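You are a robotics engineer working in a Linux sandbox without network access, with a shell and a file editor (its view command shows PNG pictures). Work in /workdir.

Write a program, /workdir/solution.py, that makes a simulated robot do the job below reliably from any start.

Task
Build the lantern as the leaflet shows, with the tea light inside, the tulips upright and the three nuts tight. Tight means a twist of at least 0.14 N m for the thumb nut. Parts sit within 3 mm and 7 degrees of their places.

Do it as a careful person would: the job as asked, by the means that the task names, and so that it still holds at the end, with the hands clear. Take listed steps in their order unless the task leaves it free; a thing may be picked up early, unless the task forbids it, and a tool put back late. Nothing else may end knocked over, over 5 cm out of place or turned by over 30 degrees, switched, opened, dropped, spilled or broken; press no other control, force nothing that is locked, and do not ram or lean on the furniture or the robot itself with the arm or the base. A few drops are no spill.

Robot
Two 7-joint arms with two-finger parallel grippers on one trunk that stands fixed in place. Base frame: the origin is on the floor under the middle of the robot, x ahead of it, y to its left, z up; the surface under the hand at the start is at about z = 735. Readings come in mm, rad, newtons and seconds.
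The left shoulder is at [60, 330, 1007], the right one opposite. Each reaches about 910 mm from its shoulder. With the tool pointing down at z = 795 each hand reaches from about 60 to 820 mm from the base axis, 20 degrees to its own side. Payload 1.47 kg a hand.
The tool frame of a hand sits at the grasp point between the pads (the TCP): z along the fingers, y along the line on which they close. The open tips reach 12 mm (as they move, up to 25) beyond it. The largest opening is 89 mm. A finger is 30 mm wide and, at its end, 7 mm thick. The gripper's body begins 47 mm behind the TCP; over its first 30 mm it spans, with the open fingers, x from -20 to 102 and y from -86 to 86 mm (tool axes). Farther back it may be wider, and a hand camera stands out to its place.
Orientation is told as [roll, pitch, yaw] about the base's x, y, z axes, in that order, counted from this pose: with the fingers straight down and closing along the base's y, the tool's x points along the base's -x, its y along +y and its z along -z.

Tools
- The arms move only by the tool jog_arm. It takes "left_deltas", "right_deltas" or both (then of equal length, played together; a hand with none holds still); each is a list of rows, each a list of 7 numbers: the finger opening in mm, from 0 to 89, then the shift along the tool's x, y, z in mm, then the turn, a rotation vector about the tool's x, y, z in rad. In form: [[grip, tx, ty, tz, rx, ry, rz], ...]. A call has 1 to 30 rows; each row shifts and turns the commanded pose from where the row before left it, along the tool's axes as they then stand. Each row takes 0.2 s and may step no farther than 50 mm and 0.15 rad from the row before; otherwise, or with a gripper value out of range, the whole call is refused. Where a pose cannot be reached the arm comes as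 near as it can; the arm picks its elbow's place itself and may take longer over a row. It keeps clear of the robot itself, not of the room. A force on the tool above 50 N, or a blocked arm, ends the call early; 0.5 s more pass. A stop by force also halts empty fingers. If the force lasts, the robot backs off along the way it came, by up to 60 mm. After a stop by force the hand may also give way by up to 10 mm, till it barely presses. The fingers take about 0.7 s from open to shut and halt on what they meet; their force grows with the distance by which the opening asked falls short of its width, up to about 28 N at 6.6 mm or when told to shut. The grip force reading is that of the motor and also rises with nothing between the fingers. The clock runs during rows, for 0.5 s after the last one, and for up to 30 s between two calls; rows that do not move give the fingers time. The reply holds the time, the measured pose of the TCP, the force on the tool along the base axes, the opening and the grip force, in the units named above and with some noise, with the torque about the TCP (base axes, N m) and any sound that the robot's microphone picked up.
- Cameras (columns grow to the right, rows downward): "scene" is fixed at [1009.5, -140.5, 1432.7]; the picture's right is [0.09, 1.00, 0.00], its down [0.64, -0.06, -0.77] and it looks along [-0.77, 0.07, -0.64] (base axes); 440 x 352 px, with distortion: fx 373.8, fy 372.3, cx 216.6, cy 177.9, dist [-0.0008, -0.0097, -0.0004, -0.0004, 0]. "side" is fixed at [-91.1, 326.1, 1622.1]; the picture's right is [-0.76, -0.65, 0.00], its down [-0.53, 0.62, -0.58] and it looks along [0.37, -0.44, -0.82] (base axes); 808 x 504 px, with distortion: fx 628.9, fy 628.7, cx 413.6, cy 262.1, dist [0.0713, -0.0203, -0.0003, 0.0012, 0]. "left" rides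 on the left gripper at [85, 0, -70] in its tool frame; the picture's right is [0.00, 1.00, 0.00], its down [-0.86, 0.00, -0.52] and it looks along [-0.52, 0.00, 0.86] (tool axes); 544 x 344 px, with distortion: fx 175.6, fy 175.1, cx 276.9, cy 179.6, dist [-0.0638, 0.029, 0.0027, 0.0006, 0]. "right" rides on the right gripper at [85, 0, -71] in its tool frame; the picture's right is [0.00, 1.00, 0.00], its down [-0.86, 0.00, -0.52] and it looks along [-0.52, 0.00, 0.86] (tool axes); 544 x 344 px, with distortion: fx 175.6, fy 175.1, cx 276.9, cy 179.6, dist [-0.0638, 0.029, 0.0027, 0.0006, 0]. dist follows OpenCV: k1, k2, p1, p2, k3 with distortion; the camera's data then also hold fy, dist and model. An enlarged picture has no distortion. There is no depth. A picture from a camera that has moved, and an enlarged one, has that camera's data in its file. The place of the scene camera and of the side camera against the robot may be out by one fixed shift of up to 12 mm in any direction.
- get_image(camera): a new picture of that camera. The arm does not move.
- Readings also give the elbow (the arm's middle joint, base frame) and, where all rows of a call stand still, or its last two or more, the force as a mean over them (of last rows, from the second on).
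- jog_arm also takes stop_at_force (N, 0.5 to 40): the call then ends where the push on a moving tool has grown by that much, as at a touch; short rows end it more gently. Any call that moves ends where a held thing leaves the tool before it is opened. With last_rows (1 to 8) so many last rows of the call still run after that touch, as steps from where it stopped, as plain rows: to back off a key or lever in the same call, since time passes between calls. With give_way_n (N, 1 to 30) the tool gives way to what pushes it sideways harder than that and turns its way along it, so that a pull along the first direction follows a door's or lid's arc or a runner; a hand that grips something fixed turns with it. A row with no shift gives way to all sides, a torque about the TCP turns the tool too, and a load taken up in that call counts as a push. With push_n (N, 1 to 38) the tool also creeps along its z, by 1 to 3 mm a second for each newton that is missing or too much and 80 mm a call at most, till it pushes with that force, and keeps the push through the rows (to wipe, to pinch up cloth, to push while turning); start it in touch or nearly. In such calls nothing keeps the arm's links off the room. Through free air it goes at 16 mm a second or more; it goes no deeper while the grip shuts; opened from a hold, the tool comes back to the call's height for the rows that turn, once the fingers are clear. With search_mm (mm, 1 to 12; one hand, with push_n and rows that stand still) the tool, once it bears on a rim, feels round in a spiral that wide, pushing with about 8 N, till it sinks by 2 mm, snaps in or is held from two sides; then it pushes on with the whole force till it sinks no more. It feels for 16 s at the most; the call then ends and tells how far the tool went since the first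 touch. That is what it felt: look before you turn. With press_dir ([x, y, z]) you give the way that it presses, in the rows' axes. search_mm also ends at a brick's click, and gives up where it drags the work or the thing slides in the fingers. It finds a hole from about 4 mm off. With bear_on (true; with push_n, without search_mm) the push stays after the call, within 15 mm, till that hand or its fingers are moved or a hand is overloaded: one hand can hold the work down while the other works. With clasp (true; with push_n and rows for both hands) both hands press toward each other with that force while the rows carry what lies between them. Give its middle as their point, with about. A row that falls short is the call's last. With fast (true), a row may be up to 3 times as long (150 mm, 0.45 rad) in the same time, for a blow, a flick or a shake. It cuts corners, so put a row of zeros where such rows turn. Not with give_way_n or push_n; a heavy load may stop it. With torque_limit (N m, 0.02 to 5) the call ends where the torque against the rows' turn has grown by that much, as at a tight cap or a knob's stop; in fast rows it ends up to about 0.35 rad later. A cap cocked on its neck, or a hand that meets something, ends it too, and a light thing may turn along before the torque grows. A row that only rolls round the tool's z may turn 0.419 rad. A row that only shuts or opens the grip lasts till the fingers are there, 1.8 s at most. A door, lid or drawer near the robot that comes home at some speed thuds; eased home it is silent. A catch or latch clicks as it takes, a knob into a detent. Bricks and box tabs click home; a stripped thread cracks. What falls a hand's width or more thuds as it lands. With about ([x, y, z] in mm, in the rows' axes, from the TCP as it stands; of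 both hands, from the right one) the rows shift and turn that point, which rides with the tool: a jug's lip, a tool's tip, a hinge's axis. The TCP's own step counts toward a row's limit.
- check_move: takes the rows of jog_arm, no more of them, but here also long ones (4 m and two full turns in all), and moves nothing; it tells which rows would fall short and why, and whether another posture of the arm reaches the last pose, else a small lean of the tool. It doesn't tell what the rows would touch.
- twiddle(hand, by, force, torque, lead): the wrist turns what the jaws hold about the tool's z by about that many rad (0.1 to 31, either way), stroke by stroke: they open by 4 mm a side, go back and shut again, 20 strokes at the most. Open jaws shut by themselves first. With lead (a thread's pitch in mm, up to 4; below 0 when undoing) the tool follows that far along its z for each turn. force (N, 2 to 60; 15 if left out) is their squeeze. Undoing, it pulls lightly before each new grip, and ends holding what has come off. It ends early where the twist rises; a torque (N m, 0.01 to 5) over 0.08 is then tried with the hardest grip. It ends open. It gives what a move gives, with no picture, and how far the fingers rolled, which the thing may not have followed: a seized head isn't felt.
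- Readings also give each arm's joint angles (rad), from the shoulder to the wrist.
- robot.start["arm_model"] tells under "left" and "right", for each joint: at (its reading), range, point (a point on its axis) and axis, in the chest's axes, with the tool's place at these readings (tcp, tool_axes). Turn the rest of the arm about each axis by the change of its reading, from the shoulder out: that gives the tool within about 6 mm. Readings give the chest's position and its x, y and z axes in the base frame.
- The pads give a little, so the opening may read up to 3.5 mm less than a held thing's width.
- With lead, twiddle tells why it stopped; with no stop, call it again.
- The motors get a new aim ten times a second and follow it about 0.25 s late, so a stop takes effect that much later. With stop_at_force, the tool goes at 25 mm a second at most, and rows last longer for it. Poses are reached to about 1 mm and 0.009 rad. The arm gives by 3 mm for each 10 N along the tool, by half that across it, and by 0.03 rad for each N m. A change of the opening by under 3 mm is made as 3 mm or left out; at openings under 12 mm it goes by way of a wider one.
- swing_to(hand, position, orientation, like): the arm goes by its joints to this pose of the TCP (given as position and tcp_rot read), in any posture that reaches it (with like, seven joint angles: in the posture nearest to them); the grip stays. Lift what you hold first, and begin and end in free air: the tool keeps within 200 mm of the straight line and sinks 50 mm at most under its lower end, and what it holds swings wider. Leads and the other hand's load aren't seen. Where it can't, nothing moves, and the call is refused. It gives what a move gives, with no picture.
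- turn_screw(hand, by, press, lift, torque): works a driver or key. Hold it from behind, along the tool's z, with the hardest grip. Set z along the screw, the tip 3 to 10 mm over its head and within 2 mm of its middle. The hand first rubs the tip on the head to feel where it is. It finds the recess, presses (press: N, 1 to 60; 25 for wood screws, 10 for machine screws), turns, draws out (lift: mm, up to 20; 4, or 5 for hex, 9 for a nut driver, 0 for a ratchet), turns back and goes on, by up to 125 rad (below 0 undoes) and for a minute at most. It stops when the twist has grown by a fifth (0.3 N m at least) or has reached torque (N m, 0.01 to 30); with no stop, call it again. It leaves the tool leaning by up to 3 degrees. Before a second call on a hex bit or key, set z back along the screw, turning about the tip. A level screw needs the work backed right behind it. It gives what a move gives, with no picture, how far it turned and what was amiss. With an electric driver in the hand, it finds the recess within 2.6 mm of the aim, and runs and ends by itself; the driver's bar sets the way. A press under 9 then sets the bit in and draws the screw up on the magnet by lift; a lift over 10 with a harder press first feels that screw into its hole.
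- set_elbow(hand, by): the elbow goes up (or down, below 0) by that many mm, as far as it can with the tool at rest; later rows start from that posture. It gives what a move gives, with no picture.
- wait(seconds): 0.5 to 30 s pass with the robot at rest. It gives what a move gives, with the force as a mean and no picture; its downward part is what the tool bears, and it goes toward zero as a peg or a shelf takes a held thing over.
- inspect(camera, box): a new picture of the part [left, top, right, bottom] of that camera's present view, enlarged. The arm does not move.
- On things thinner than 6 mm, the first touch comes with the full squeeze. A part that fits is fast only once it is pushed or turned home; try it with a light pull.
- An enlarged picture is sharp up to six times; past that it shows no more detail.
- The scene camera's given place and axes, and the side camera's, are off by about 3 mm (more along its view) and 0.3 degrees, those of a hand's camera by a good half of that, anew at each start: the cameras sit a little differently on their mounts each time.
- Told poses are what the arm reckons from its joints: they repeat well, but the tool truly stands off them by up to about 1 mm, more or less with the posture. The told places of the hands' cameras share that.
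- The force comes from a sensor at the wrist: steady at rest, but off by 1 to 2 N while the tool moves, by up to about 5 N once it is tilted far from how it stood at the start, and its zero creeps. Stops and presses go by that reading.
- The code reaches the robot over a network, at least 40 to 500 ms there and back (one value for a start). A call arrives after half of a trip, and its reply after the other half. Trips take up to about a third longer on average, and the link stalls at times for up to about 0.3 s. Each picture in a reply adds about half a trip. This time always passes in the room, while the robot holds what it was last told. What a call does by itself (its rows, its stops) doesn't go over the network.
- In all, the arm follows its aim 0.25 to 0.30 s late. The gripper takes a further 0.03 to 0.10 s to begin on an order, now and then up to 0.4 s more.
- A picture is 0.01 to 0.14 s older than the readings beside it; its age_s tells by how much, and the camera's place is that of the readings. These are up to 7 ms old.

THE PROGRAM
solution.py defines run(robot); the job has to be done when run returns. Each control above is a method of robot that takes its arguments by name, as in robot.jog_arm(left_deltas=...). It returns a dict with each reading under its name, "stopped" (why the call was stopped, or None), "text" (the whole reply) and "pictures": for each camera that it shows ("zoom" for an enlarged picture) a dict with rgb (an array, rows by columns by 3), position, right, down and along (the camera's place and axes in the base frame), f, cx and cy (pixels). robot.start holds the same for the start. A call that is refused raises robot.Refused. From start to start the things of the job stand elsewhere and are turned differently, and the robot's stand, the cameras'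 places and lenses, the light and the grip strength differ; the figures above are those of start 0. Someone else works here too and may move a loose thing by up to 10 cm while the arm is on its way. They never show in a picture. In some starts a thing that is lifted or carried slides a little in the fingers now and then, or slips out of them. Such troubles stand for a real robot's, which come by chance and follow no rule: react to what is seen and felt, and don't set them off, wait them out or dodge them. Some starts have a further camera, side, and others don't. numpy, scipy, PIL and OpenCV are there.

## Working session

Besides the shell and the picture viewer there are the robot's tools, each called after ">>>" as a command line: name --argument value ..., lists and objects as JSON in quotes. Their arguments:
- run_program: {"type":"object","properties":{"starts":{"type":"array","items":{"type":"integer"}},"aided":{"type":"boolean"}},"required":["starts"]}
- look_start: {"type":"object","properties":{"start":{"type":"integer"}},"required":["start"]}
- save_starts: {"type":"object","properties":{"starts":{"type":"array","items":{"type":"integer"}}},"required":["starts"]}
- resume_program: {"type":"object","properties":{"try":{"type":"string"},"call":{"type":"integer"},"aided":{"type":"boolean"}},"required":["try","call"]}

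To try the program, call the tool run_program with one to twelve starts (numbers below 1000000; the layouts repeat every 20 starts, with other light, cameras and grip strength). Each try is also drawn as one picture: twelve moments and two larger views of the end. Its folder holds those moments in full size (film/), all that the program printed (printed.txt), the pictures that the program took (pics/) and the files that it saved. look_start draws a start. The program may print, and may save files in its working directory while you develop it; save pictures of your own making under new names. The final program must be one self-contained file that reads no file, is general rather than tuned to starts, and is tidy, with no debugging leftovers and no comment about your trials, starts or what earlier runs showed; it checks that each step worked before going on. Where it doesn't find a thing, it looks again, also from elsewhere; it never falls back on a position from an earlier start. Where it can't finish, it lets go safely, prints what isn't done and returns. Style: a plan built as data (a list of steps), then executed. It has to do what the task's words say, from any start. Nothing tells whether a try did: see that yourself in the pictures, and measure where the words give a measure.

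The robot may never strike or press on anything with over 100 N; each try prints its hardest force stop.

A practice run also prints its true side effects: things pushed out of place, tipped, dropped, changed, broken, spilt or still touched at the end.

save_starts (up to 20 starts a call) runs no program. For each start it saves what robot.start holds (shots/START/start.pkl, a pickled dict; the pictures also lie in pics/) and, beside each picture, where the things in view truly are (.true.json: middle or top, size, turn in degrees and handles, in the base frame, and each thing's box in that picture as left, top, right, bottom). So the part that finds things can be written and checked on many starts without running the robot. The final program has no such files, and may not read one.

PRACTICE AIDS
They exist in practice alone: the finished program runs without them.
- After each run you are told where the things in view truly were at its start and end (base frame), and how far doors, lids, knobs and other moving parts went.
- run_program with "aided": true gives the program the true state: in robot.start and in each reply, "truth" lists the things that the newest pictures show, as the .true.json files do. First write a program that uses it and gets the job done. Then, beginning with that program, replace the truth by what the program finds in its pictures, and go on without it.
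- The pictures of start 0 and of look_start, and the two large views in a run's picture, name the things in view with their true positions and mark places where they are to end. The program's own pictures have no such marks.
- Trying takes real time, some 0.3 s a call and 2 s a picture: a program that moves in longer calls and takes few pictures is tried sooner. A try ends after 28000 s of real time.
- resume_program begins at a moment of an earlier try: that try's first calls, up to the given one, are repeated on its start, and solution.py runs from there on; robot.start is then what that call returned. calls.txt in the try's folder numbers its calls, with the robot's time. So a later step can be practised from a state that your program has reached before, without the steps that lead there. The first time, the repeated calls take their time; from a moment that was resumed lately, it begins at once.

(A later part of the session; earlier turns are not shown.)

```bash
cd /workdir && cat src/30*.py src/40*.py src/45*.py
```

```text
# ------------------------------------------------------------------- hands

@dataclass
class Load:
    """What a hand holds: the part as it lay, its pose in the tool's frame, and its width."""

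    part: Part
    held: np.ndarray
    width: float


class Hand:
    """One arm with its gripper and camera."""

    def __init__(self, robot, name):
        self.robot, self.name = robot, name
        self.side = 1 if name == "left" else -1
        self.yaw = 180 - 90 * self.side
        self.model = {k: np.array(v) for k, v in robot.start["arm_model"][name].items()}
        self.chest = shift(robot.start["chest position"])
        self.shoulder = apply(self.chest, self.model["point"][0])
        self.mount = np.eye(4)
        self.load = None
        self.reading = robot.start
        self.aim, self.grip = self.pose, min(self.opening, WIDE_OPEN)
        self.wide = View(robot.get_image(camera=name)["pictures"][name])
        self.camera = inverse(self.pose) @ self.wide.told

    @property
    def pose(self):
        rotation = Rotation.from_euler("xyz", self.reading[self.name + "_tcp_rot"])
        position = self.reading[self.name + "_position"]
        return shift(position) @ twist(rotation.as_rotvec()) @ FINGERS_DOWN

    @property
    def opening(self):
        return float(self.reading[self.name + "_width"])

    @property
    def force(self):
        return np.array(self.reading[self.name + "_force"], float)

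    def note(self, reply):
        """Takes in a reply, and follows the robot where it has reset its aim."""
        self.reading = reply
        error = inverse(self.aim) @ self.pose
        if (reply["stopped"] or np.linalg.norm(error[:3, 3]) > 4
                or np.linalg.norm(rotation_vector(error)) > 0.03):
            self.aim = self.pose
        if self.load and self.opening < max(self.load.width - 9, 0.4 * self.load.width):
            self.load = None
            raise Trouble("it slipped out of the fingers")
        return reply["stopped"]

    def placing(self, pose):
        """The tool's pose that gives the held part this pose."""
        return pose @ inverse(self.load.held)

    def above(self, pose):
        """How far the held part is above a pose."""
        return (self.pose @ self.load.held)[2, 3] - pose[2, 3]

    def forward(self, joints):
        """The tool's pose and the elbow's place at the given joint angles."""
        model, chain = self.model, [self.chest]
        for point, axis, change in zip(model["point"], unit(model["axis"]), joints - model["at"]):
            chain.append(chain[-1] @ about(point, twist(axis * change)))
        tool = shift(model["tcp"])
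        tool[:3, :3] = model["tool_axes"].T
        return chain[-1] @ tool, apply(chain[3], model["point"][3])

    def posture(self, pose):
        """Joint angles for a pose with the elbow up and tucked in, or None."""
        def errors(joints):
            tool, elbow = self.forward(joints)
            jut = max(0.0, self.side * (elbow[1] - self.shoulder[1]) + ELBOW_TUCK)
            return np.r_[tool[:3, 3] - pose[:3, 3], 100 * rotation_vector(tool @ inverse(pose)),
                         0.05 * jut, 0.5 * joints[2]]

        low, high = self.model["range"].T + [[0.12], [-0.12]]
        low[1:4], high[2] = (-1.3, -0.8, 0.7), 0.8
        bearing = heading(pose[:3, 3] - self.shoulder)
        roll = wrap(heading(pose[:3, 1]) + 90 - bearing)
        first = [-self.side * np.radians(bearing), 0.0, 0.0, 2.0, 0.0, 1.2, np.radians(roll)]
        first[6] *= self.side
        fit = least_squares(errors, np.clip(first, low + 0.01, high - 0.01), bounds=(low, high),
                            max_nfev=40, ftol=1e-4)
        cramped = distance(apply(pose, -150 * Z)[:2], self.shoulder[:2] * [1, -1]) < 270
        return None if cramped or np.linalg.norm(fit.fun[:6]) > 1.0 else fit.x

    def swing(self, pose):
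        """Goes by the joints, which also puts the elbow back where it belongs."""
        joints = self.posture(pose)
        if joints is None:
            raise OutOfReach("the place is out of reach")
        angles = Rotation.from_matrix((pose @ FINGERS_DOWN)[:3, :3]).as_euler("xyz")
        try:
            reply = self.robot.swing_to(hand=self.name, position=pose[:3, 3].tolist(),
                                        orientation=angles.tolist(), like=joints.tolist())
        except self.robot.Refused as refusal:
            raise OutOfReach(f"the arm cannot swing there ({refusal})") from None
        self.aim = pose
        if self.note(reply):
            raise Trouble(reply["stopped"])

    def rows_to(self, pose, pace):
        step = inverse(self.aim) @ pose
        spin = rotation_vector(step)
        count = int(np.ceil(max(np.linalg.norm(step[:3, 3]) / pace, np.linalg.norm(spin) / 0.13, 1)))
        rows = [[self.grip, *(step[:3, 3] @ twist(spin * k / count)[:3, :3] / count), *spin / count]
                for k in range(count)]
        self.aim = pose
        return rows

    def still(self, count):
        return [[self.grip, 0, 0, 0, 0, 0, 0]] * count

    def jog(self, rows, **options):
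        """Plays rows; tells why they were stopped, or None."""
        for first in range(0, len(rows), 30):
            deltas = {self.name + "_deltas": np.array(rows[first:first + 30], float).tolist()}
            if self.note(self.robot.jog_arm(**deltas, **options)):
                return self.reading["stopped"]
        return None

    def move(self, *poses, pace=40.0):
        """Goes through free air along straight lines."""
        stopped = self.jog([row for pose in poses for row in self.rows_to(pose, pace) + self.still(1)])
        if stopped or distance(self.pose[:3, 3], poses[-1][:3, 3]) > 5:
            raise Trouble(stopped or "the arm fell short")

    def feel(self, pose, force, pace=1.0):
        """Goes toward a pose until it touches something; tells whether it did."""
        return bool(self.jog(self.rows_to(pose, pace), stop_at_force=force))

        self.grip = float(np.clip(opening, 0, WIDE_OPEN))
        self.jog(self.still(2))

    def look(self, point=None, radius=None):
        """A picture: the whole view, or enlarged on a ball round a point."""
        self.note(self.robot.wait(seconds=0.6))
        if point is None:
            reply, camera = self.robot.get_image(camera=self.name), self.name
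        else:
            self.wide.pose = self.pose @ self.camera
            ray = unit(point - self.wide.eye)
            across = unit(np.cross(self.wide.pose[:3, 1], ray))
            rim = radius * np.array([across, np.cross(ray, across)])
            uv = self.wide.project(point + np.vstack([rim, -rim]))
            size = np.array(self.wide.rgb.shape[1::-1], float)
            half = size / 2 * np.clip((np.ptp(uv, axis=0) / size).max(), 1 / 6, 0.9)
            centre = np.clip((uv.min(0) + uv.max(0)) / 2, half, size - half)
            box = [int(v) for v in np.r_[centre - half, centre + half]]
            reply, camera = self.robot.inspect(camera=self.name, box=box), "zoom"
        return View(reply["pictures"][camera], self.pose, self.opening, self.mount)

    def viewpoint(self, point, stance, slant, away):
        """The tool pose that has a point so far from the camera, so far off the tool's z."""
        ray = turn(Y, -slant)[:3, 2]
        return shift(point) @ stance @ shift(-self.camera[:3, 3] - away * ray)

    def peer(self, eye, point, radius):
        """Looks at a ball from a place, with the fingers down and out of the way."""
        now = heading(self.aim[:3, 1]) - 90
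        for yaw in sorted(range(0, 360, 30), key=lambda a: abs(wrap(a - now)) + 0.8 * abs(a - 180)):
            pose = shift(eye) @ pointing(yaw) @ shift(-self.camera[:3, 3])
            x, _, z = (point - eye) @ pose[:3, :3]
            if -0.8 < (x - radius) / z and (x + radius) / z < 0.22:
                with suppress(OutOfReach):
                    self.swing(pose)
                    return self.look(point, radius)
        raise OutOfReach("the camera cannot get a view of it")

    def settle(self, pose):
        """Goes to a pose and takes out what the arm is off by."""
        self.move(pose)
        for _ in range(3):
            self.jog(self.still(1))
            error = pose[:3, 3] - self.pose[:3, 3]
            if np.linalg.norm(error[:2]) < 0.6:
                break
            self.jog(self.rows_to(shift(error) @ self.aim, 10))


# --------------------------------------------------------- choosing a grip

FINGER_ROOM, RELEASE_ROOM, FLOOR_GAP = 20.0, 12.0, 1.2


@dataclass
class Move:
    """One way to take a part somewhere; the grip is the tool's pose in the part's frame."""

    hand: Hand
    grip: np.ndarray
    origin: np.ndarray
    goal: np.ndarray

    def resembles(self, other):
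        """At how many of its two ends the hand stands much as in the other move."""
        ends = zip((self.origin, self.goal), (other.origin, other.goal))
        changes = [inverse(a @ self.grip) @ b @ other.grip for a, b in ends]
        return sum(self.hand is other.hand and np.trace(change) > 3.7
                   and np.linalg.norm(change[:3, 3]) < 20 for change in changes)


def spins(kind):
    return turned(360, kind.period or 15)


def grips(kind, most_lean):
    """Gives (cost, tool pose in the part's frame, lean) for the ways to hold a part."""
    ribs = turn(Z, 30 if kind is POST else 0)
    faces = turned(360, 180) if kind is RING else UPRIGHT
    leans = range(-most_lean, most_lean + 1, 15)
    for face, lean, aside in product(faces, leans, (0, -8, 8) if most_lean > 60 else (0,)):
        grip = (ribs @ shift(kind.hold) @ face @ pointing(0, lean)
                @ shift(aside, 0, kind.overlap - fingertip(kind.width)))
        yield abs(lean) / 30 + abs(aside) / 8, grip, lean


def likes(part):
    """All the poses that leave the part looking as it lies."""
    kind = part.kind
    ends = UPRIGHT + [about(kind.middle, turn(Y, 180))] * kind.reversible
    return [part.pose @ end @ spin for end in ends for spin in spins(kind)]


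def strain(hand, tool):
    """How awkward a pose is for a hand."""
    stretch = np.linalg.norm((tool[:3, 3] - hand.shoulder)[:2])
    bearing = heading(tool[:3, 3] - hand.shoulder)
    roll = abs(wrap(heading(tool[:3, 1]) + 90 - bearing) + 35 * hand.side)
    return (angle(tool[:3, 2], -Z) / 30) ** 2 + (roll / 130) ** 2 + ((stretch - 400) / 200) ** 2


class Planner:
    """Weighs the ways to take a part from where it lies to where it should go."""

    def __init__(self, bench, hands, part, tried):
        self.bench, self.part, self.kind, self.tried = bench, part, part.kind, tried
        self.hands = [hand for hand in hands if hand.side * (part.middle[1] - bench.board[1, 3]) > -200]

    def crowding(self, tool, room, obstacles):
        opening = self.kind.width + room
        gap = clearance(tool, opening, obstacles)
        low = self.bench.headroom(apply(tool, gripper_points(opening))) < FLOOR_GAP - 0.1
        return np.inf if low or gap < 1.5 else max(0.0, 10 - gap) / 4

    def picks(self, most_lean):
        """Gives (cost, hand, the part's pose, grip, lean), the easiest first."""
        kind, found = self.kind, []
        obstacles = self.bench.obstacles(self.part, self.part.middle)
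        for pose, (cost, grip, lean) in product(likes(self.part), grips(kind, most_lean)):
            tool = pose @ grip
            if tool[2, 2] > -0.45 or abs(tool[2, 1]) > 0.3:
                continue
            lift = max(0.0, FLOOR_GAP - self.bench.headroom(apply(tool, gripper_points(kind.width))))
            tool = raised(tool, lift)
            x, _, z = apply(inverse(tool) @ pose, kind.hold)
            if abs(x) > 11 or z > fingertip(kind.width) - 1:
                continue
            cost += lift / 4 + self.crowding(tool, FINGER_ROOM, obstacles)
            found += [(cost + strain(hand, tool), hand, pose, inverse(pose) @ tool, lean)
                      for hand in self.hands if cost < np.inf]
        return sorted(found, key=lambda pick: pick[0])[:60]

    def choose(self, most_lean, goals, near):
        """The easiest move whose two ends are clear and within reach, or None."""
        obstacles, options = self.bench.obstacles(self.part, near), []
        for cost, hand, pose, grip, lean in self.picks(most_lean):
            options += [(cost + extra + strain(hand, goal @ grip), Move(hand, grip, pose, goal))
                        for extra, goal in goals(hand, grip, lean)]
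        choice, least = None, np.inf
        for cost, move in sorted(options, key=lambda option: option[0]):
            if cost < least:
                cost += self.crowding(move.goal @ move.grip, RELEASE_ROOM, obstacles)
                cost += sum(map(move.resembles, self.tried))
            if cost < least and self.reaches(move, move.origin) and self.reaches(move, move.goal):
                choice, least = move, cost
        return choice

    def reaches(self, move, pose):
        return all(move.hand.posture(end @ move.grip) is not None
                   for end in (pose, self.bench.lifted(self.kind, pose)))

    def to_seat(self, seat):
        def goals(hand, grip, lean):
            return [(0, hand.lantern @ seat @ spin) for spin in spins(self.kind)]

        return self.choose(self.kind.lean, goals, (self.bench.lantern @ seat)[:3, 3])

    def to_rest(self):
        """A move that leaves the part on its foot in a free place on the board."""
        bench, kind = self.bench, self.kind
        obstacles = bench.obstacles(self.part, self.part.middle)[:, :2]
        spots = [np.append(self.part.middle[:2] + step, bench.top)
                 for step in product(range(-160, 161, 20), repeat=2)]

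        def room(spot):
            gap = np.linalg.norm(obstacles - spot[:2], axis=1).min(initial=999)
            return min(gap, -bench.overhang(spot), kind.size + 70) - distance(spot, self.part.middle) / 20

        def goals(hand, grip, lean):
            for yaw, left in product(turned(360, 30), {0, np.clip(lean, -kind.steady, kind.steady)}):
                goal = shift(spot) @ yaw @ turn(Y, -left)
                hang = -bench.headroom(apply(goal, kind.points))
                drop = max(0.0, FLOOR_GAP - bench.headroom(apply(goal @ grip, gripper_points(kind.width))) - hang)
                yield drop / 4 + abs(left) / 30, raised(goal, hang + drop)

        spot = max(spots, key=room)
        return self.choose(90, goals, spot)


# ---------------------------------------------------------- looking around

CALIBRATION = [(0, 0, 0, 150), (0, 0, 28, 170), (0, 0, 10, 260), (0, 30, 15, 170), (0, -20, 18, 220),
               (90, 0, 15, 150), (180, 0, 15, 150), (90, 0, 15, 280)]
STATIONS = [((200, 230, 340), (-10, 230, 30), 150), ((30, -260, 400), (-25, -260, 0), 195),
            ((30, -10, 400), (-25, -10, 0), 195), ((250, 280, 270), (50, 280, 30), 110),
            ((130, -330, 340), (-40, -330, 0), 170), ((130, -60, 340), (-40, -60, 0), 170),
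            ((30, 280, 400), (-25, 280, 0), 195)]


class Crew:
    """The two hands, one at work and one parked, and what their cameras find out."""

    def __init__(self, robot):
        self.robot = robot
        self.hands = [Hand(robot, "left"), Hand(robot, "right")]
        self.bench = Bench()
        self.hand = None

    def use(self, hand):
        """Makes room for a hand by parking the other."""
        if hand is not self.hand:
            self.park(self.hands[hand is self.hands[0]])
            self.hand = hand
        return hand

    def nearer(self, point):
        return min(self.hands, key=lambda hand: distance(hand.shoulder, point) - 120 * (hand is self.hand))

    def rise(self, hand):
        lack = self.bench.skyline + CRUISE - hand.aim[2, 3]
        if lack > 10:
            hand.move(raised(hand.aim, lack))

    def park(self, hand):
        self.rise(hand)
        y = self.bench.board[1, 3] + 390 * hand.side
        hand.swing(shift(380, y, self.bench.top + 380) @ pointing(hand.yaw))

    def survey(self, station):
        eye, point = apply(self.bench.board, station[:2])
        hand = self.use(self.nearer(point))
        hand.set_grip(WIDE_OPEN)
        hand.swing(shift(eye) @ pointing(180) @ shift(-hand.camera[:3, 3]))
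        return hand.look(point, station[2])

    def find_base(self, view):
        fits = []
        for outline in patches(view.masks["dark"]):
            spot = view.on_level(cv2.minEnclosingCircle(outline)[0], self.bench.top + PLATE) - PLATE * Z
            if likeness(outline, view.project(spot + rim(75, PLATE)[:, :3])) > 0.4:
                fits += sweep(view, BASE, [shift(spot) @ yaw for yaw in turned(120, 2)], PLATE * Z, 25, 1.0)
        if not fits:
            raise Trouble("the lantern's base is not to be seen")
        return refine([view], BASE, best(fits)[1], PLATE * Z, [3, 3, FIXED, FIXED, FIXED, 3])[1]

    def sight_rod(self, hand, point, yaw, lean, slant, away):
        pose = hand.viewpoint(point, pointing(yaw, lean), slant, away)
        if hand.posture(pose) is None:
            return None
        hand.swing(pose)
        view = hand.look(point, 10)
        fits = [refine([view], tip, sweep(view, tip, [shift(point)], 0 * Z, 9, 0.15)[0][1], 0 * Z,
                       [2, 2, 2] + [FIXED] * 3, reach=0.6) for tip in TIPS]
        score, found = best(fits)
        log('rod', round(score, 2), found[:3, 3] - point)
        return (view, view.on_level(view.project(found[:3, 3]), point[2])) if score > 0.3 else None

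    def calibrate(self, hand):
        """Learns how the hand's camera sits, and where the rods stand for this arm."""
        lantern, sightings = self.bench.lantern, []
        first = min(range(6), key=lambda k: distance(apply(lantern, rod_top(k)), hand.shoulder))
        tip = apply(lantern, rod_top(first))
        self.use(hand)
        for roll, *rest in CALIBRATION:
            sightings += filter(None, [self.sight_rod(hand, tip, hand.yaw + roll * hand.side, *rest)])
            tip = crossing(*zip(*sightings)) if sightings else tip
        if len(sightings) < 5:
            raise Trouble("the rods are not to be seen")
        hand.mount, tip = fit_mount(*zip(*sightings))
        if (tip[2] - self.bench.top > (SHORT_ROD + LONG_ROD) / 2) == first % 2:
            lantern, first = lantern @ turn(Z, 60), first - 1
        lantern = shift(tip - apply(lantern, rod_top(first))) @ lantern
        tops = [apply(lantern, rod_top(k)) for k in range(6)]
        found = [(top, self.sight_rod(hand, top, hand.yaw + 45 * hand.side, 0, 0, 150)) for top in tops]
        told, seen = np.array([(top, sighting[1]) for top, sighting in found if sighting]).swapaxes(0, 1)
        spin = np.mean([wrap(heading(a) - heading(b)) for a, b in zip(seen - seen.mean(0), told - told.mean(0))])
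        change = shift(seen.mean(0)) @ turn(Z, spin) @ shift(-told.mean(0))
        log('calib', hand.name, hand.mount[:3, 3], rotation_vector(hand.mount) * 1000, change @ lantern, np.linalg.norm(apply(change, told) - seen, axis=1))
        if len(seen) < 4 or abs(apply(change, told) - seen).max() > 1.0:
            raise Trouble("the rods do not stand as on the leaflet")
        hand.lantern = self.bench.lantern = change @ lantern
        self.bench.top = hand.lantern[2, 3]

    def get_ready(self):
        bench = self.bench
        bench.find_board([View(self.robot.get_image(camera="scene")["pictures"]["scene"])])
        bench.lantern = self.find_base(self.survey(STATIONS[2]))
        for hand in sorted(self.hands, key=lambda hand: hand is not self.hand):
            self.calibrate(hand)
        self.take_stock()

    def take_stock(self):
        """Looks the whole bench over afresh."""
        views = [self.survey(station) for station in STATIONS[:3]]
        self.bench.find_board(views)
        self.bench.loose.clear()
        for view in views:
            self.bench.take_stock(view)
        for station in STATIONS[3:]:
            if not self.bench.is_complete():
                with suppress(OutOfReach):
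                    self.bench.take_stock(self.survey(station))
        log('stock', [(p.kind.name, round(p.merit, 2), p.middle.round()) for p in self.bench.loose])

    def views_of(self, hand, part, spare):
        """Two pictures of a part, from either side."""
        height = self.bench.skyline + CRUISE - hand.camera[2, 3] - part.middle[2]
        height = max(height, 3.2 * part.kind.size, 110)
        aside = 0.27 * height * direction(heading(part.pose[:3, 0]) + 90)
        eyes = [part.middle + height * Z + aside, part.middle + height * Z - aside]
        eyes.sort(key=lambda eye: distance(eye, apply(hand.aim, hand.camera[:3, 3])))
        return [hand.peer(eye, part.middle, part.kind.size * 0.8 + spare) for eye in eyes]

    def measure(self, part):
        """Takes a close look at a loose part; tells whether it is there."""
        kind = part.kind
        views = self.views_of(self.use(self.nearer(part.middle)), part, 20)
        guesses = [shift(part.middle) @ stance @ shift(-kind.middle) for stance in kind.attitudes]
        score, pose = locate(views, kind, [part.pose] + guesses, 8 + kind.size / 3)
        log('measure', kind.name, round(score, 2), pose, 'moved', apply(pose, kind.middle) - part.middle, keep=(kind.name, part.pose, pose))
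        if kind.reversible and pose[2, 2] < 0:
            pose = pose @ about(kind.middle, turn(Y, 180))
        if angle(pose[:3, 2], Z) < (1.5 if kind is RING else 5):
            pose = about(apply(pose, kind.hold), align(pose[:3, 2], Z)) @ pose
        elif not kind.period:
            pose = pose @ turn(Z, heading(pose[2, :2]))
        part.pose = pose
        highest = LONG_ROD + 10 if self.bench.on_lantern(part) else 8
        return score > 0.3 and -5 < self.bench.headroom(part.points) < highest

    def find(self, kind):
        """A loose part of this kind; looks from elsewhere if none is where it was."""
        bench = self.bench
        for station in [None] + STATIONS:
            if station:
                with suppress(OutOfReach):
                    bench.take_stock(self.survey(station), kind)
            parts = [part for part in bench.loose if part.kind is kind]
            for part in sorted(parts, key=lambda part: -bench.on_lantern(part) - part.merit):
                with suppress(OutOfReach):
                    if self.measure(part):
                        bench.confirm(part)
                        return part
                bench.loose.remove(part)
        raise Trouble(f"no {kind.name} is to be seen")

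    def is_seated(self, step):
        """Looks whether the step's part sits in its place."""
        kind, part = step.kind, Part(step.kind, self.hand.lantern @ step.seat)
        views = self.views_of(self.hand, part, 8)
        edges = kind.edges[kind.edges[:, 2] > kind.height - 2] if kind.height > 70 else kind.edges
        score, pose = refine(views, edges, part.pose, kind.middle, [2, 2, 3, 1, 1, 5 if kind.period else FIXED])
        log('check', kind.name, round(score, 2), apply(pose, kind.middle) - part.middle, np.degrees(rotation_vector(pose @ inverse(part.pose))), keep=(kind.name, part.pose))
        return score > 0.25 or kind in (NUT, ROOF)
```

```bash
cd /workdir && cat src/50*.py src/60*.py dev/rec.py dev/off.py dev/stock.py dev/build.sh dev/py dev/sub.py
```

```text
# ---------------------------------------------------------------- the work

ATTEMPTS, HOME = 5, 1.8


class Builder(Crew):
    """Carries out the steps of the plan."""

    def pick(self, part, move):
        """Takes a part up, after a last look that it is still there."""
        hand, kind, bench = self.use(move.hand), part.kind, self.bench
        part.pose, tool = move.origin, move.origin @ move.grip
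        above = tool @ shift(0, 0, -kind.bite - 18)
        hand.set_grip(max(kind.width + FINGER_ROOM, 60))
        hand.swing(raised(above, max(0, bench.skyline + CRUISE - above[2, 3])))
        hand.move(above)
        view = hand.look(part.middle, kind.size + 6)
        score, pose = refine([view], kind.edges, part.pose, kind.middle, [2, 2, 0.2, FIXED, FIXED, 1])
        log('last look', round(score, 2), pose[:3, 3] - part.pose[:3, 3], hand.name, tool, keep=(kind.name, part.pose))
        if score < 0.2 or distance(apply(pose, kind.middle), part.middle) > 3:
            raise Trouble("it has been moved")
        hand.set_grip(kind.width + FINGER_ROOM)
        if hand.feel(tool, 6, 5) and distance(hand.pose[:3, 3], tool[:3, 3]) > 3:
            raise Trouble("the fingers met something on their way down")
        hand.set_grip(0)
        log('grip', hand.opening, hand.force, (inverse(hand.pose) @ tool)[:3, 3])
        if abs(hand.opening - kind.width) > min(4.5, 0.6 * kind.width):
            raise Trouble("the fingers did not get hold of it")
        miss = inverse(hand.pose) @ tool
        miss = shift(miss[:3, 3] * (X + Z)) @ twist(rotation_vector(miss) * Y)
        hand.load = Load(part, miss @ inverse(move.grip), hand.opening)
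        bench.loose.remove(part)
        if kind.height > 70 and part.pose[2, 2] > 0.9:
            bench.holders.append(part)
        hand.move(raised(hand.aim, 25), pace=10)

    def look_in_hand(self, hand):
        """Sees how the held part sits in the fingers now."""
        load, kind = hand.load, hand.load.part.kind
        view = hand.look(apply(hand.pose @ load.held, kind.middle), kind.size + (20 if kind.width < 5 else 10))
        score, pose = locate_held(view, kind, hand.pose @ load.held)
        seen = inverse(hand.pose) @ pose
        log('in hand', round(score, 2), seen[:3, 3] - load.held[:3, 3], np.degrees(rotation_vector(seen @ inverse(load.held))), hand.opening, true_offset(kind, hand.pose @ load.held), keep=(kind.name, load.held))
        if kind.width < 5: scene_zoom(self.robot, apply(pose, kind.middle))  #DEV
        if score > 0.3 and kind.width > 5:
            load.held = seen
        elif score > 0.3:
            load.held = inverse(hand.pose) @ raised(hand.pose @ load.held, -hand.above(pose))

    def bring(self, hand, goal):
        """Carries the held part to a place above its goal."""
        kind = hand.load.part.kind
        hand.move(hand.placing(self.bench.lifted(kind, hand.aim @ hand.load.held)))
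        hand.swing(hand.placing(self.bench.lifted(kind, goal)))

    def lower(self, hand, goal, entry):
        """Lowers the held part home, feeling round wherever it catches."""
        self.look_in_hand(hand)
        hand.settle(hand.placing(raised(goal, entry + 5)))
        for _ in range(4):
            touched = hand.feel(raised(hand.aim, -hand.above(goal) - 4), 5, 2.5)
            log('lower', touched, (hand.pose @ hand.load.held)[:3, 3] - goal[:3, 3], hand.force)
            if hand.above(goal) > HOME:
                self.look_in_hand(hand)
            before = hand.above(goal)
            if before < HOME:
                return True
            stopped = hand.jog(hand.still(8), push_n=6, search_mm=4, press_dir=(-hand.aim[2, :3]).tolist())
            hand.aim = shift(hand.pose[:3, 3]) @ attitude(hand.placing(goal))
            log('search', stopped, (hand.pose @ hand.load.held)[:3, 3] - goal[:3, 3], hand.force)
            if before - 1.5 < hand.above(goal) < min(entry - 30, hand.load.part.kind.bite):
                return True
        return False

    def let_go(self, hand):
        hand.load = None
        hand.set_grip(hand.opening + RELEASE_ROOM)
        hand.move(hand.aim @ shift(0, 0, -40), pace=15)
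        self.rise(hand)
        hand.set_grip(WIDE_OPEN)

    def put_down(self, hand, goal):
        kind = hand.load.part.kind
        self.bring(hand, goal)
        hand.move(hand.placing(raised(goal, 15 + kind.bite)))
        hand.feel(hand.placing(raised(goal, -1)), 4, 3)
        log('rest', goal, 'tool', hand.pose, hand.above(goal))
        self.let_go(hand)
        self.bench.loose.append(Part(kind, shift(apply(goal, kind.middle)[:2], self.bench.top)))

    def screw(self, hand, goal):
        floor = hand.placing(goal)[2, 3]
        hand.load = None
        for _ in range(8):
            reply = self.robot.twiddle(hand=hand.name, by=31, force=15, torque=0.2, lead=0.8)
            hand.note(reply)
            hand.aim, hand.grip = hand.pose, hand.opening
            log('twiddle', hand.pose, hand.pose[2, 3] - floor, {k: v for k, v in reply.items() if not k.startswith(('left_', 'right_', 'chest', 'truth', 'text'))})
            hand.look(goal[:3, 3] + 10 * Z, 25)  #DEV
            if reply["stopped"] or hand.pose[2, 3] < floor - 1:
                return

    def fetch(self, step, tried):
        """Takes up the step's part, first setting it on its foot if it lies awkwardly."""
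        for _ in range(4):
            part = self.find(step.kind)
            planner = Planner(self.bench, self.hands, part, tried)
            direct = planner.to_seat(step.seat)
            move = direct or planner.to_rest()
            if move is None:
                self.bench.loose.remove(part)
                break
            tried.append(move)
            self.pick(part, move)
            if direct:
                return move
            self.put_down(move.hand, move.goal)
        raise Trouble("the fingers cannot get at it")

    def fit(self, step, move):
        hand, goal = move.hand, raised(move.goal, step.thread)
        for _ in range(2):
            self.bring(hand, goal)
            if self.lower(hand, goal, step.entry):
                if step.thread:
                    self.screw(hand, move.goal)
                return self.let_go(hand)
        raise Trouble("it does not go down into its place")

    def withdraw(self):
        """Puts back what the working hand holds, and takes the hand clear."""
        hand = self.hand
        with suppress(Trouble):
            if hand.load:
                self.put_down(hand, hand.load.part.pose)
        with suppress(Trouble):
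            if hand.load:
                hand.feel(raised(hand.aim, TABLE - hand.aim[2, 3]), 4, 5)
        with suppress(Trouble):
            self.let_go(hand)

    def carry_out(self, step):
        """Tries a step until its part is seen in its place; tells whether it is."""
        tried = []
        for _ in range(ATTEMPTS):
            log('==', step.title, round(self.hand.reading['clock']))
            move = None
            with self.mishaps(step):
                move = self.fetch(step, tried)
                self.fit(step, move)
            with self.mishaps(step):
                if move and self.is_seated(step):
                    self.bench.fitted.append(Part(step.kind, move.goal))
                    return True
                self.take_stock()
        return False

    @contextmanager
    def mishaps(self, step):
        try:
            yield
        except Trouble as trouble:
            print(f"{step.title}: {trouble}")
            log('TROUBLE', trouble, self.hand.reading['stopped'], self.hand.pose)
            self.robot.get_image(camera=self.hand.name)  #DEV
            self.withdraw()


# ---------------------------------------------------------------- the plan

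@dataclass(frozen=True)
class Step:
    title: str
    kind: Kind
    seat: np.ndarray     # in the lantern's frame
    entry: float         # how far above the seat the part begins to engage
    thread: float = 0.0  # how far it is screwed down


def corner(index, height):
    return turn(Z, 60 * index) @ shift(ROD_CIRCLE, 0, height) @ turn(Z, 30)


def side(index, height):
    """The side that follows a corner anticlockwise, seen from above."""
    return turn(Z, 60 * index + 30) @ shift(ROD_CIRCLE * np.sqrt(0.75), 0, height) @ turn(Z, 90)


PLAN = [
    Step("cup on the pedestal", CUP, shift(0, 0, PEDESTAL), 4),
    Step("tea light in the cup", TEA_LIGHT, shift(0, 0, PEDESTAL + 2), 10),
    *[Step(f"post {k + 1}", POST, corner(k, PLATE), rod_top(k)[2] - PLATE) for k in range(6)],
    *[Step(f"blue panel {k + 1}", BLUE_PANEL, side(2 * k + 1, LEDGE), POST_TOP - LEDGE) for k in range(3)],
    *[Step(f"yellow panel {k + 1}", YELLOW_PANEL, side(2 * k, LEDGE), POST_TOP - LEDGE) for k in range(3)],
    Step("top ring", RING, shift(0, 0, POST_TOP), LONG_ROD - POST_TOP),
    *[Step(f"nut {k + 1}", NUT, corner(2 * k, RING_TOP), 1.5, LONG_ROD - RING_TOP - 1.5) for k in range(3)],
    Step("roof", ROOF, shift(0, 0, RING_TOP - 6), 8),
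]


def run(robot):
    builder = Builder(robot)
    builder.get_ready()
    for step in PLAN:
        if not builder.carry_out(step):
            print("not done:", step.title)
            if step.kind in (POST, RING): break  #DEV


# ---- dev recorder
import pickle as _pk, time as _tm
_out=open('out.txt','w',buffering=1);_keep={}
def log(*a,keep=None):
    def f(x):
        if isinstance(x,np.ndarray):
            if x.shape==(4,4):
                if x[2,2]<-.3: return f"<{f(x[:3,3])} yaw{(heading(x[:3,1])-90)%360:.0f} lean{np.degrees(np.arcsin(x[2,0])):.0f}/{np.degrees(np.arcsin(x[2,1])):.0f}>"
                return f"<{f(x[:3,3])} tilt{angle(x[:3,2],Z):.1f}@{heading(x[:3,2]):.0f} yaw{heading(x[:3,0]):.1f}>"
            return '['+' '.join(f'{v:.1f}' for v in x.ravel())+']'
        if isinstance(x,(list,tuple)): return '('+' '.join(map(f,x))+')'
        if isinstance(x,float): return f'{x:.2f}'
        return str(x)
    if keep is not None: _keep[len(_R.log)-1]=(a[0],keep)
    print(len(_R.log)-1,*map(f,a),file=_out)
class _Rec:
    def __init__(s,robot): s.r=robot; s.start=robot.start; s.Refused=robot.Refused; s.log=[('start',{},robot.start)]
    def __getattr__(s,n):
        f=getattr(s.r,n)
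        def g(**kw):
            try: r=f(**kw)
            except s.Refused as e:
                s.log.append((n,kw,str(e))); print('REFUSED',n,str(e)[:150]); log('REFUSED',n,e); raise
            q=dict(r);q['pictures']={k:dict(p,rgb=cv2.imencode('.png',p['rgb'])[1].ravel()) for k,p in r.get('pictures',{}).items()}
            s.log.append((n,kw,q))
            for k in r:
                if 'leant' in k: print('   !! call',len(s.log)-1,k,r[k])
                if 'leant' in k or 'sound' in k or 'heard' in k: log('!!',k,r[k])
            return r
        return g
_NM={'candle cup':'cup','tea light':'tea light','corner post':'post','blue tulip panel':'blue panel','yellow tulip panel':'yellow panel','top ring':'ring','lantern roof':'roof'}
def true_offset(kind,pose):
    m=apply(pose,kind.middle);c=[t for t in _R.log[-1][2].get('truth',[]) if _NM.get(t['name'])==kind.name]
    if not c: return ''
    t=min(c,key=lambda t:distance(t['centre'],m));return ('true',t['centre']-m,t.get('tilt'))
def scene_zoom(robot,p):
    u,v=View(_R.log[3][2]['pictures']['scene'] if 'scene' in _R.log[3][2]['pictures'] else robot.get_image(camera='scene')['pictures']['scene']).project(p)
    robot.inspect(camera='scene',box=[int(u-37),int(v-30),int(u+37),int(v+30)])
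_states={};_co=Builder.carry_out
def _carry(self,step):
    b=self.bench;d=dict(vars(b))
    for k in('loose','fitted','holders'): d[k]=[(p.kind.name,p.pose,p.merit) for p in d[k]]
    _states[step.title]=dict(call=sum(isinstance(x[2],dict) for x in _R.log)-1,bench=d,hands=[(h.mount,h.lantern) for h in self.hands],hand=self.hand.name)
    _pk.dump(_states,open('states.pkl','wb'))
    return _co(self,step)
Builder.carry_out=_carry
_run=run
def run(robot):
    R=_Rec(robot); globals()['_R']=R
    try: _run(R)
    finally:
        log('cpu',_tm.process_time())
        _pk.dump(R.log,open('log.pkl','wb'));_pk.dump(_keep,open('keep.pkl','wb'))
import sys,pickle,json,glob,time; sys.path.insert(0,'/workdir/dev')
import sol
from sol import *
from vis import save,gam
np.set_printoptions(suppress=True,linewidth=200,precision=2)
def loadlog(run):
    L=pickle.load(open(f'/workdir/runs/{run}/log.pkl','rb'))
    for n,kw,r in L:
        if isinstance(r,dict):
            for p in r.get('pictures',{}).values():
                if p['rgb'].ndim==1: p['rgb']=cv2.imdecode(p['rgb'],1)
    return L
def toolpose(r,n):
    return shift(r[n+'_position'])@twist(Rotation.from_euler('xyz',r[n+'_tcp_rot']).as_rotvec())@FINGERS_DOWN
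def views(L,mounts={}):
    V={};last=L[0][2]
    for i,(n,kw,r) in enumerate(L):
        if not isinstance(r,dict): continue
        if 'left_position' in r: last=r
        if n in('inspect','get_image'):
            c=kw['camera'];p=list(r['pictures'].values())[0]
            V[i]=View(p,toolpose(last,c),last[c+'_width'],mounts.get(c,np.eye(4))) if c in('left','right') else View(p)
            V[i].cam=c
    return V
def draw(v,edges,pose,crop=True,n=400,g=0.6,size=400):
    im=gam(v.rgb,g);P,uv,nn=v.outline(edges,pose,n)
    if len(P)==0: return cv2.resize(im,(size,size*346//544))
    o=np.zeros(2);s=size/544
    if crop:
        lo,hi=uv.min(0),uv.max(0);c=(lo+hi)/2;h=(hi-lo).max()/2*1.15+4;o=c-h;s=size/(2*h)
        im=cv2.warpAffine(im,np.array([[s,0,-o[0]*s],[0,s,-o[1]*s]]),(size,size),flags=cv2.INTER_CUBIC)
    else: im=cv2.warpAffine(im,np.array([[s,0,0],[0,s,0]]),(size,int(346*s)),flags=cv2.INTER_CUBIC)
    for u in (uv-o)*s:
        x,y=np.rint(u).astype(int)
        if 0<=y<im.shape[0] and 0<=x<im.shape[1]: im[y,x]=(255,0,255)
    return im
def pp(T):
    return f"{T[:3,3]} up{T[:2,2]*1000} yaw{heading(T[:3,0]):.2f}"
def flat(v,T,half,s,grid=0,g=.6):
    n=int(2*half*s);q=(np.arange(n)-(n-1)/2)/s
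    A,B=np.meshgrid(q,q,indexing='ij');im=gam(v.sample(v.project(apply(T,np.stack([A,B,0*A],-1)))),g)
    if grid:
        o=im.copy()
        for k in range(-int(half/grid),int(half/grid)+1):
            j=int(round((n-1)/2+k*grid*s));col=(255,0,0) if k%5==0 else (0,255,255)
            cv2.line(o,(j,0),(j,n),col);cv2.line(o,(0,j),(n,j),col)
        im=cv2.addWeighted(im,.8,o,.2,0)
    return im
def rzmap(vs,poses,rs,zs,section=None,near=0):
    """edge energy for rims of scale r at height z"""
    sec=CIRCLE if section is None else section
    a,b=sec,np.roll(sec,-1,0);k=max(1,120//len(sec));f=((np.arange(k)+.5)/k)[:,None,None]
    q=(a+(b-a)*f).reshape(-1,2);t=np.tile(unit(b-a),(k,1));M=0
    R,Zz=np.meshgrid(rs,zs)
    for v,T in zip(vs,poses):
        g=cv2.GaussianBlur(v.rgb,(0,0),.7);gx,gy=(cv2.Scharr(g,cv2.CV_32F,k,1-k)/32 for k in(1,0))
        P=apply(T,np.concatenate([R.reshape(-1,1,1)*q,np.broadcast_to(Zz.reshape(-1,1,1),(R.size,len(q),1))],-1))
        uv=v.project(P);d=unit(v.project(P+np.pad(t,[(0,0),(0,1)])@T[:3,:3].T*.1)-uv);uv=uv.astype(np.float32)
        sx,sy=(cv2.remap(m,uv[...,0],uv[...,1],cv2.INTER_LINEAR) for m in(gx,gy))
        e=np.linalg.norm(sx*d[...,1:]-sy*d[...,:1],axis=2)-np.linalg.norm(sx*d[...,:1]+sy*d[...,1:],axis=2)
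        M=M+np.sqrt(np.sqrt(np.maximum(e,0)).mean(1)).reshape(R.shape)
    return M/len(vs)
def peaks(M,rs,zs,n=8):
    from scipy.ndimage import maximum_filter
    i,j=np.nonzero(M==maximum_filter(M,7));o=np.argsort(-M[i,j])[:n]
    return ' '.join(f"(r{rs[j[k]]:.1f} z{zs[i[k]]:.1f} {M[i[k],j[k]]:.2f})" for k in o)
def bundle(fn,par,groups,its=10,reach=1.0,fitmount=True,psig=1.0,tilt=1e-4,verbose=True,zsig=50):
    """groups: list of dict(views, pose, mount). par: dict name->value"""
    from scipy.spatial import cKDTree
    names=list(par);x=np.array([par[k] for k in names],float);x0=x.copy();n=len(x)
    for w in np.geomspace(reach,.35,its):
        E=fn(**dict(zip(names,x)));tree=cKDTree(E[:,:3])
        D=[]
        for k in range(n):
            for eps in(1e-6,-1e-6):
                F=fn(**dict(zip(names,x+eps*np.eye(n)[k])))
                if F.shape==E.shape: break
            D.append((F[:,:3]-E[:,:3])/eps if F.shape==E.shape else 0*E[:,:3])
        D=np.array(D).reshape(n,len(E),3)
        N=n+12*len(groups);H=np.zeros((N,N));b=np.zeros(N);H[:n,:n]=np.eye(n)/psig**2;b[:n]=(x0-x)/psig**2;sc=[]
        for gi,g in enumerate(groups):
            o=n+12*gi;sg=np.r_[50,50,zsig,tilt,tilt,1,[1.5 if fitmount else 1e-5]*3,[.003 if fitmount else 1e-8]*3]
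            H[o:o+12,o:o+12]+=np.diag(sg**-2.)
            if fitmount: b[o+6:o+12]-=np.r_[g['mount'][:3,3],rotation_vector(g['mount'])]/sg[6:]**2
            T=g['pose']
            for v in g['views']:
                v.pose=v.told@g['mount'];P,W,m,wt=edge_equations(v,E,T,w);sc.append(wt.sum())
                if not len(P): continue
                idx=tree.query(apply(inverse(T),P))[1];J=np.zeros((len(P),N))
                J[:,:n]=np.einsum('kij,ij->ik',D[:,idx],W@T[:3,:3]);J[:,o:o+3]=W;J[:,o+3:o+6]=np.cross(P-T[:3,3],W)
                J[:,o+6:o+9]=-W@v.pose[:3,:3];J[:,o+9:o+12]=-np.cross(P-v.eye,W)@v.pose[:3,:3]
                H+=J.T*wt@J/.05**2;b+=J.T*wt@m/.05**2
        d=np.linalg.solve(H,b);x+=d[:n]
        for gi,g in enumerate(groups):
            e=d[n+12*gi:];g['pose']=shift(e[:3])@about(g['pose'][:3,3],twist(e[3:6]))@g['pose'];g['mount']=g['mount']@shift(e[6:9])@twist(e[9:12])
    if verbose:
        print({k:round(float(v),2) for k,v in zip(names,x)},'score',np.array(sc))
        for g in groups: print('  ',pp(g['pose']),'mount',g['mount'][:3,3],rotation_vector(g['mount'])*1000)
    return dict(zip(names,x))
NM={'candle cup':'cup','tea light':'tea light','corner post':'post','blue tulip panel':'blue panel','yellow tulip panel':'yellow panel','top ring':'ring','lantern roof':'roof'}
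K={k.name:k for k in KINDS}
sol.log=lambda *a,**k:None
def outlines(run): return open(f'/workdir/runs/{run}/out.txt').read().split('\n')
def mounts(run):
    import re
    M={}
    for l in outlines(run):
        if ' calib ' in l:
            a,b=[np.array(x.split(),float) for x in re.findall(r'\[(.*?)\]',l)[:2]];M[l.split()[2]]=shift(a)@twist(b/1000)
    return M
def truth(L,i,name,p):
    c=[t for t in L[i][2].get('truth',[]) if NM.get(t['name'])==name]
    return min(c,key=lambda t:distance(t['centre'],p)) if c else dict(centre=p,tilt=0,yaw=0)
class _R: pass
def restore(run,title,L=None):
    st=pickle.load(open(f'/workdir/runs/{run}/states.pkl','rb'))[title]
    s0=L[0][2] if L else loadlog(run)[0][2]
    r=_R();r.start=s0;r.get_image=lambda camera:s0
    B=Builder(r);d=st['bench']
    for k in('loose','fitted','holders'): d[k]=[Part(K[n],p,m) for n,p,m in d[k]]
    vars(B.bench).update(d)
    for h,(m,l) in zip(B.hands,st['hands']): h.mount,h.lantern=m,l
    return B
def keeps(run): return pickle.load(open(f'/workdir/runs/{run}/keep.pkl','rb'))
def ft(T): return f"{T[:3,3].round()} y{(heading(T[:3,1])-90)%360:.0f} l{angle(T[:3,2],-Z):.0f}"
def fp(T): return f"{T[:3,3].round(1)} t{angle(T[:3,2],Z):.1f}@{heading(T[:3,2]):.0f} y{heading(T[:3,0]):.1f}"
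class Run:
    """lazy access to a run's pictures"""
    def __init__(s,run):
        s.run=run;s.L=pickle.load(open(f'/workdir/runs/{run}/log.pkl','rb'));s.M=mounts(run);s.K=keeps(run);s.ids=[i for i,x in enumerate(s.L) if x[0] in('inspect','get_image') and isinstance(x[2],dict)]
        for p in s.L[0][2]['pictures'].values():
            if p['rgb'].ndim==1: p['rgb']=cv2.imdecode(p['rgb'],1)
        try: s.M=dict(zip(('left','right'),[m for m,l in list(pickle.load(open(f'/workdir/runs/{run}/states.pkl','rb')).values())[0]['hands']]))
        except Exception: pass
    def view(s,i):
        n,kw,r=s.L[i];c=kw['camera'];p=dict(list(r['pictures'].values())[0]);p['rgb']=cv2.imdecode(p['rgb'],1)
        last=next(x[2] for x in s.L[i::-1] if isinstance(x[2],dict) and 'left_position' in x[2])
        v=View(p,toolpose(last,c),last[c+'_width'],s.M.get(c,np.eye(4))) if c in('left','right') else View(p);v.cam=c;v.i=i;return v
    def last(s,i,n=1): return [s.view(j) for j in [j for j in s.ids if j<=i][-n:]]
    def kept(s,what,name=None): return [(i,k) for i,(w,k) in s.K.items() if w==what and (name is None or name in k[0])]
    def truth(s,i,name,p): return truth(s.L,i,name,p)
    def builder(s,title): return restore(s.run,title,s.L)
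from off import *
def events(R):
    ev=[];title=PLAN[0].title;prev=0
    for l in outlines(R.run):
        if ' == ' in l: title=' '.join(l.split()[2:-1])
        if ' stock ' in l: ev.append((title,[j for j in R.ids if prev+1<j<=int(l.split()[0])]))
        if l and 'REFUSED' not in l: prev=int(l.split()[0])
    return ev
def test(R,title,ids,show=False):
    b=R.builder(title).bench;b.loose=[];V=[R.view(i) for i in ids];t0=time.time();sup=b.take_stock(V)
    T={(t['name'],tuple(t['centre']),t['tilt']) for i in ids for t in R.L[i][2].get('truth',[])}
    ok=[];bad=[]
    for p in b.loose+b.fitted:
        m=[t for t in T if NM.get(t[0])==p.kind.name and distance(t[1],p.middle)<9]
        T-=set(m)
        if p in b.fitted: continue
        if m: ok.append(f'{p.kind.name[:2]}{p.merit*100:.0f}')
        else: bad.append(f'{p.kind.name} {p.merit:.2f} {p.middle.round()} {angle(p.pose[:3,2],Z):.0f}')
    print(R.run,ids[-1],title,len(ids),'views',round(time.time()-t0),'s',' '.join(ok),'\n  extra',bad,*(['\n  missed',T] if T else []))
    if show: print('  rejected',[f'{p.kind.name[:3]} {p.merit:.2f} {p.middle.round()}' for p in sorted(sup,key=lambda p:-p.merit) if all(q.kind is not p.kind or distance(p.middle,q.middle)>12 for q in b.loose)][:4])
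    return b,V
if __name__=='__main__':
  for run in sys.argv[1:]:
    run,*k=run.split(':');R=Run(run);ev=events(R)
    for j in k or [0]: test(R,*ev[int(j)],True)
#!/bin/bash
cd /workdir; cat src/*.py "$@" > solution.py; cat src/*.py > dev/sol.py; python3 -c "compile(open('solution.py').read(),'s','exec')"
#!/bin/bash
cd /workdir; OMP_NUM_THREADS=1 OPENBLAS_NUM_THREADS=1 PYTHONPATH=/workdir/dev:$PYTHONPATH exec python3 "$@"
def sub(f,a,b,n=1):
    s=open(f).read(); assert a in s,(f,a); open(f,'w').write(s.replace(a,b) if n==0 else s.replace(a,b,n))
```

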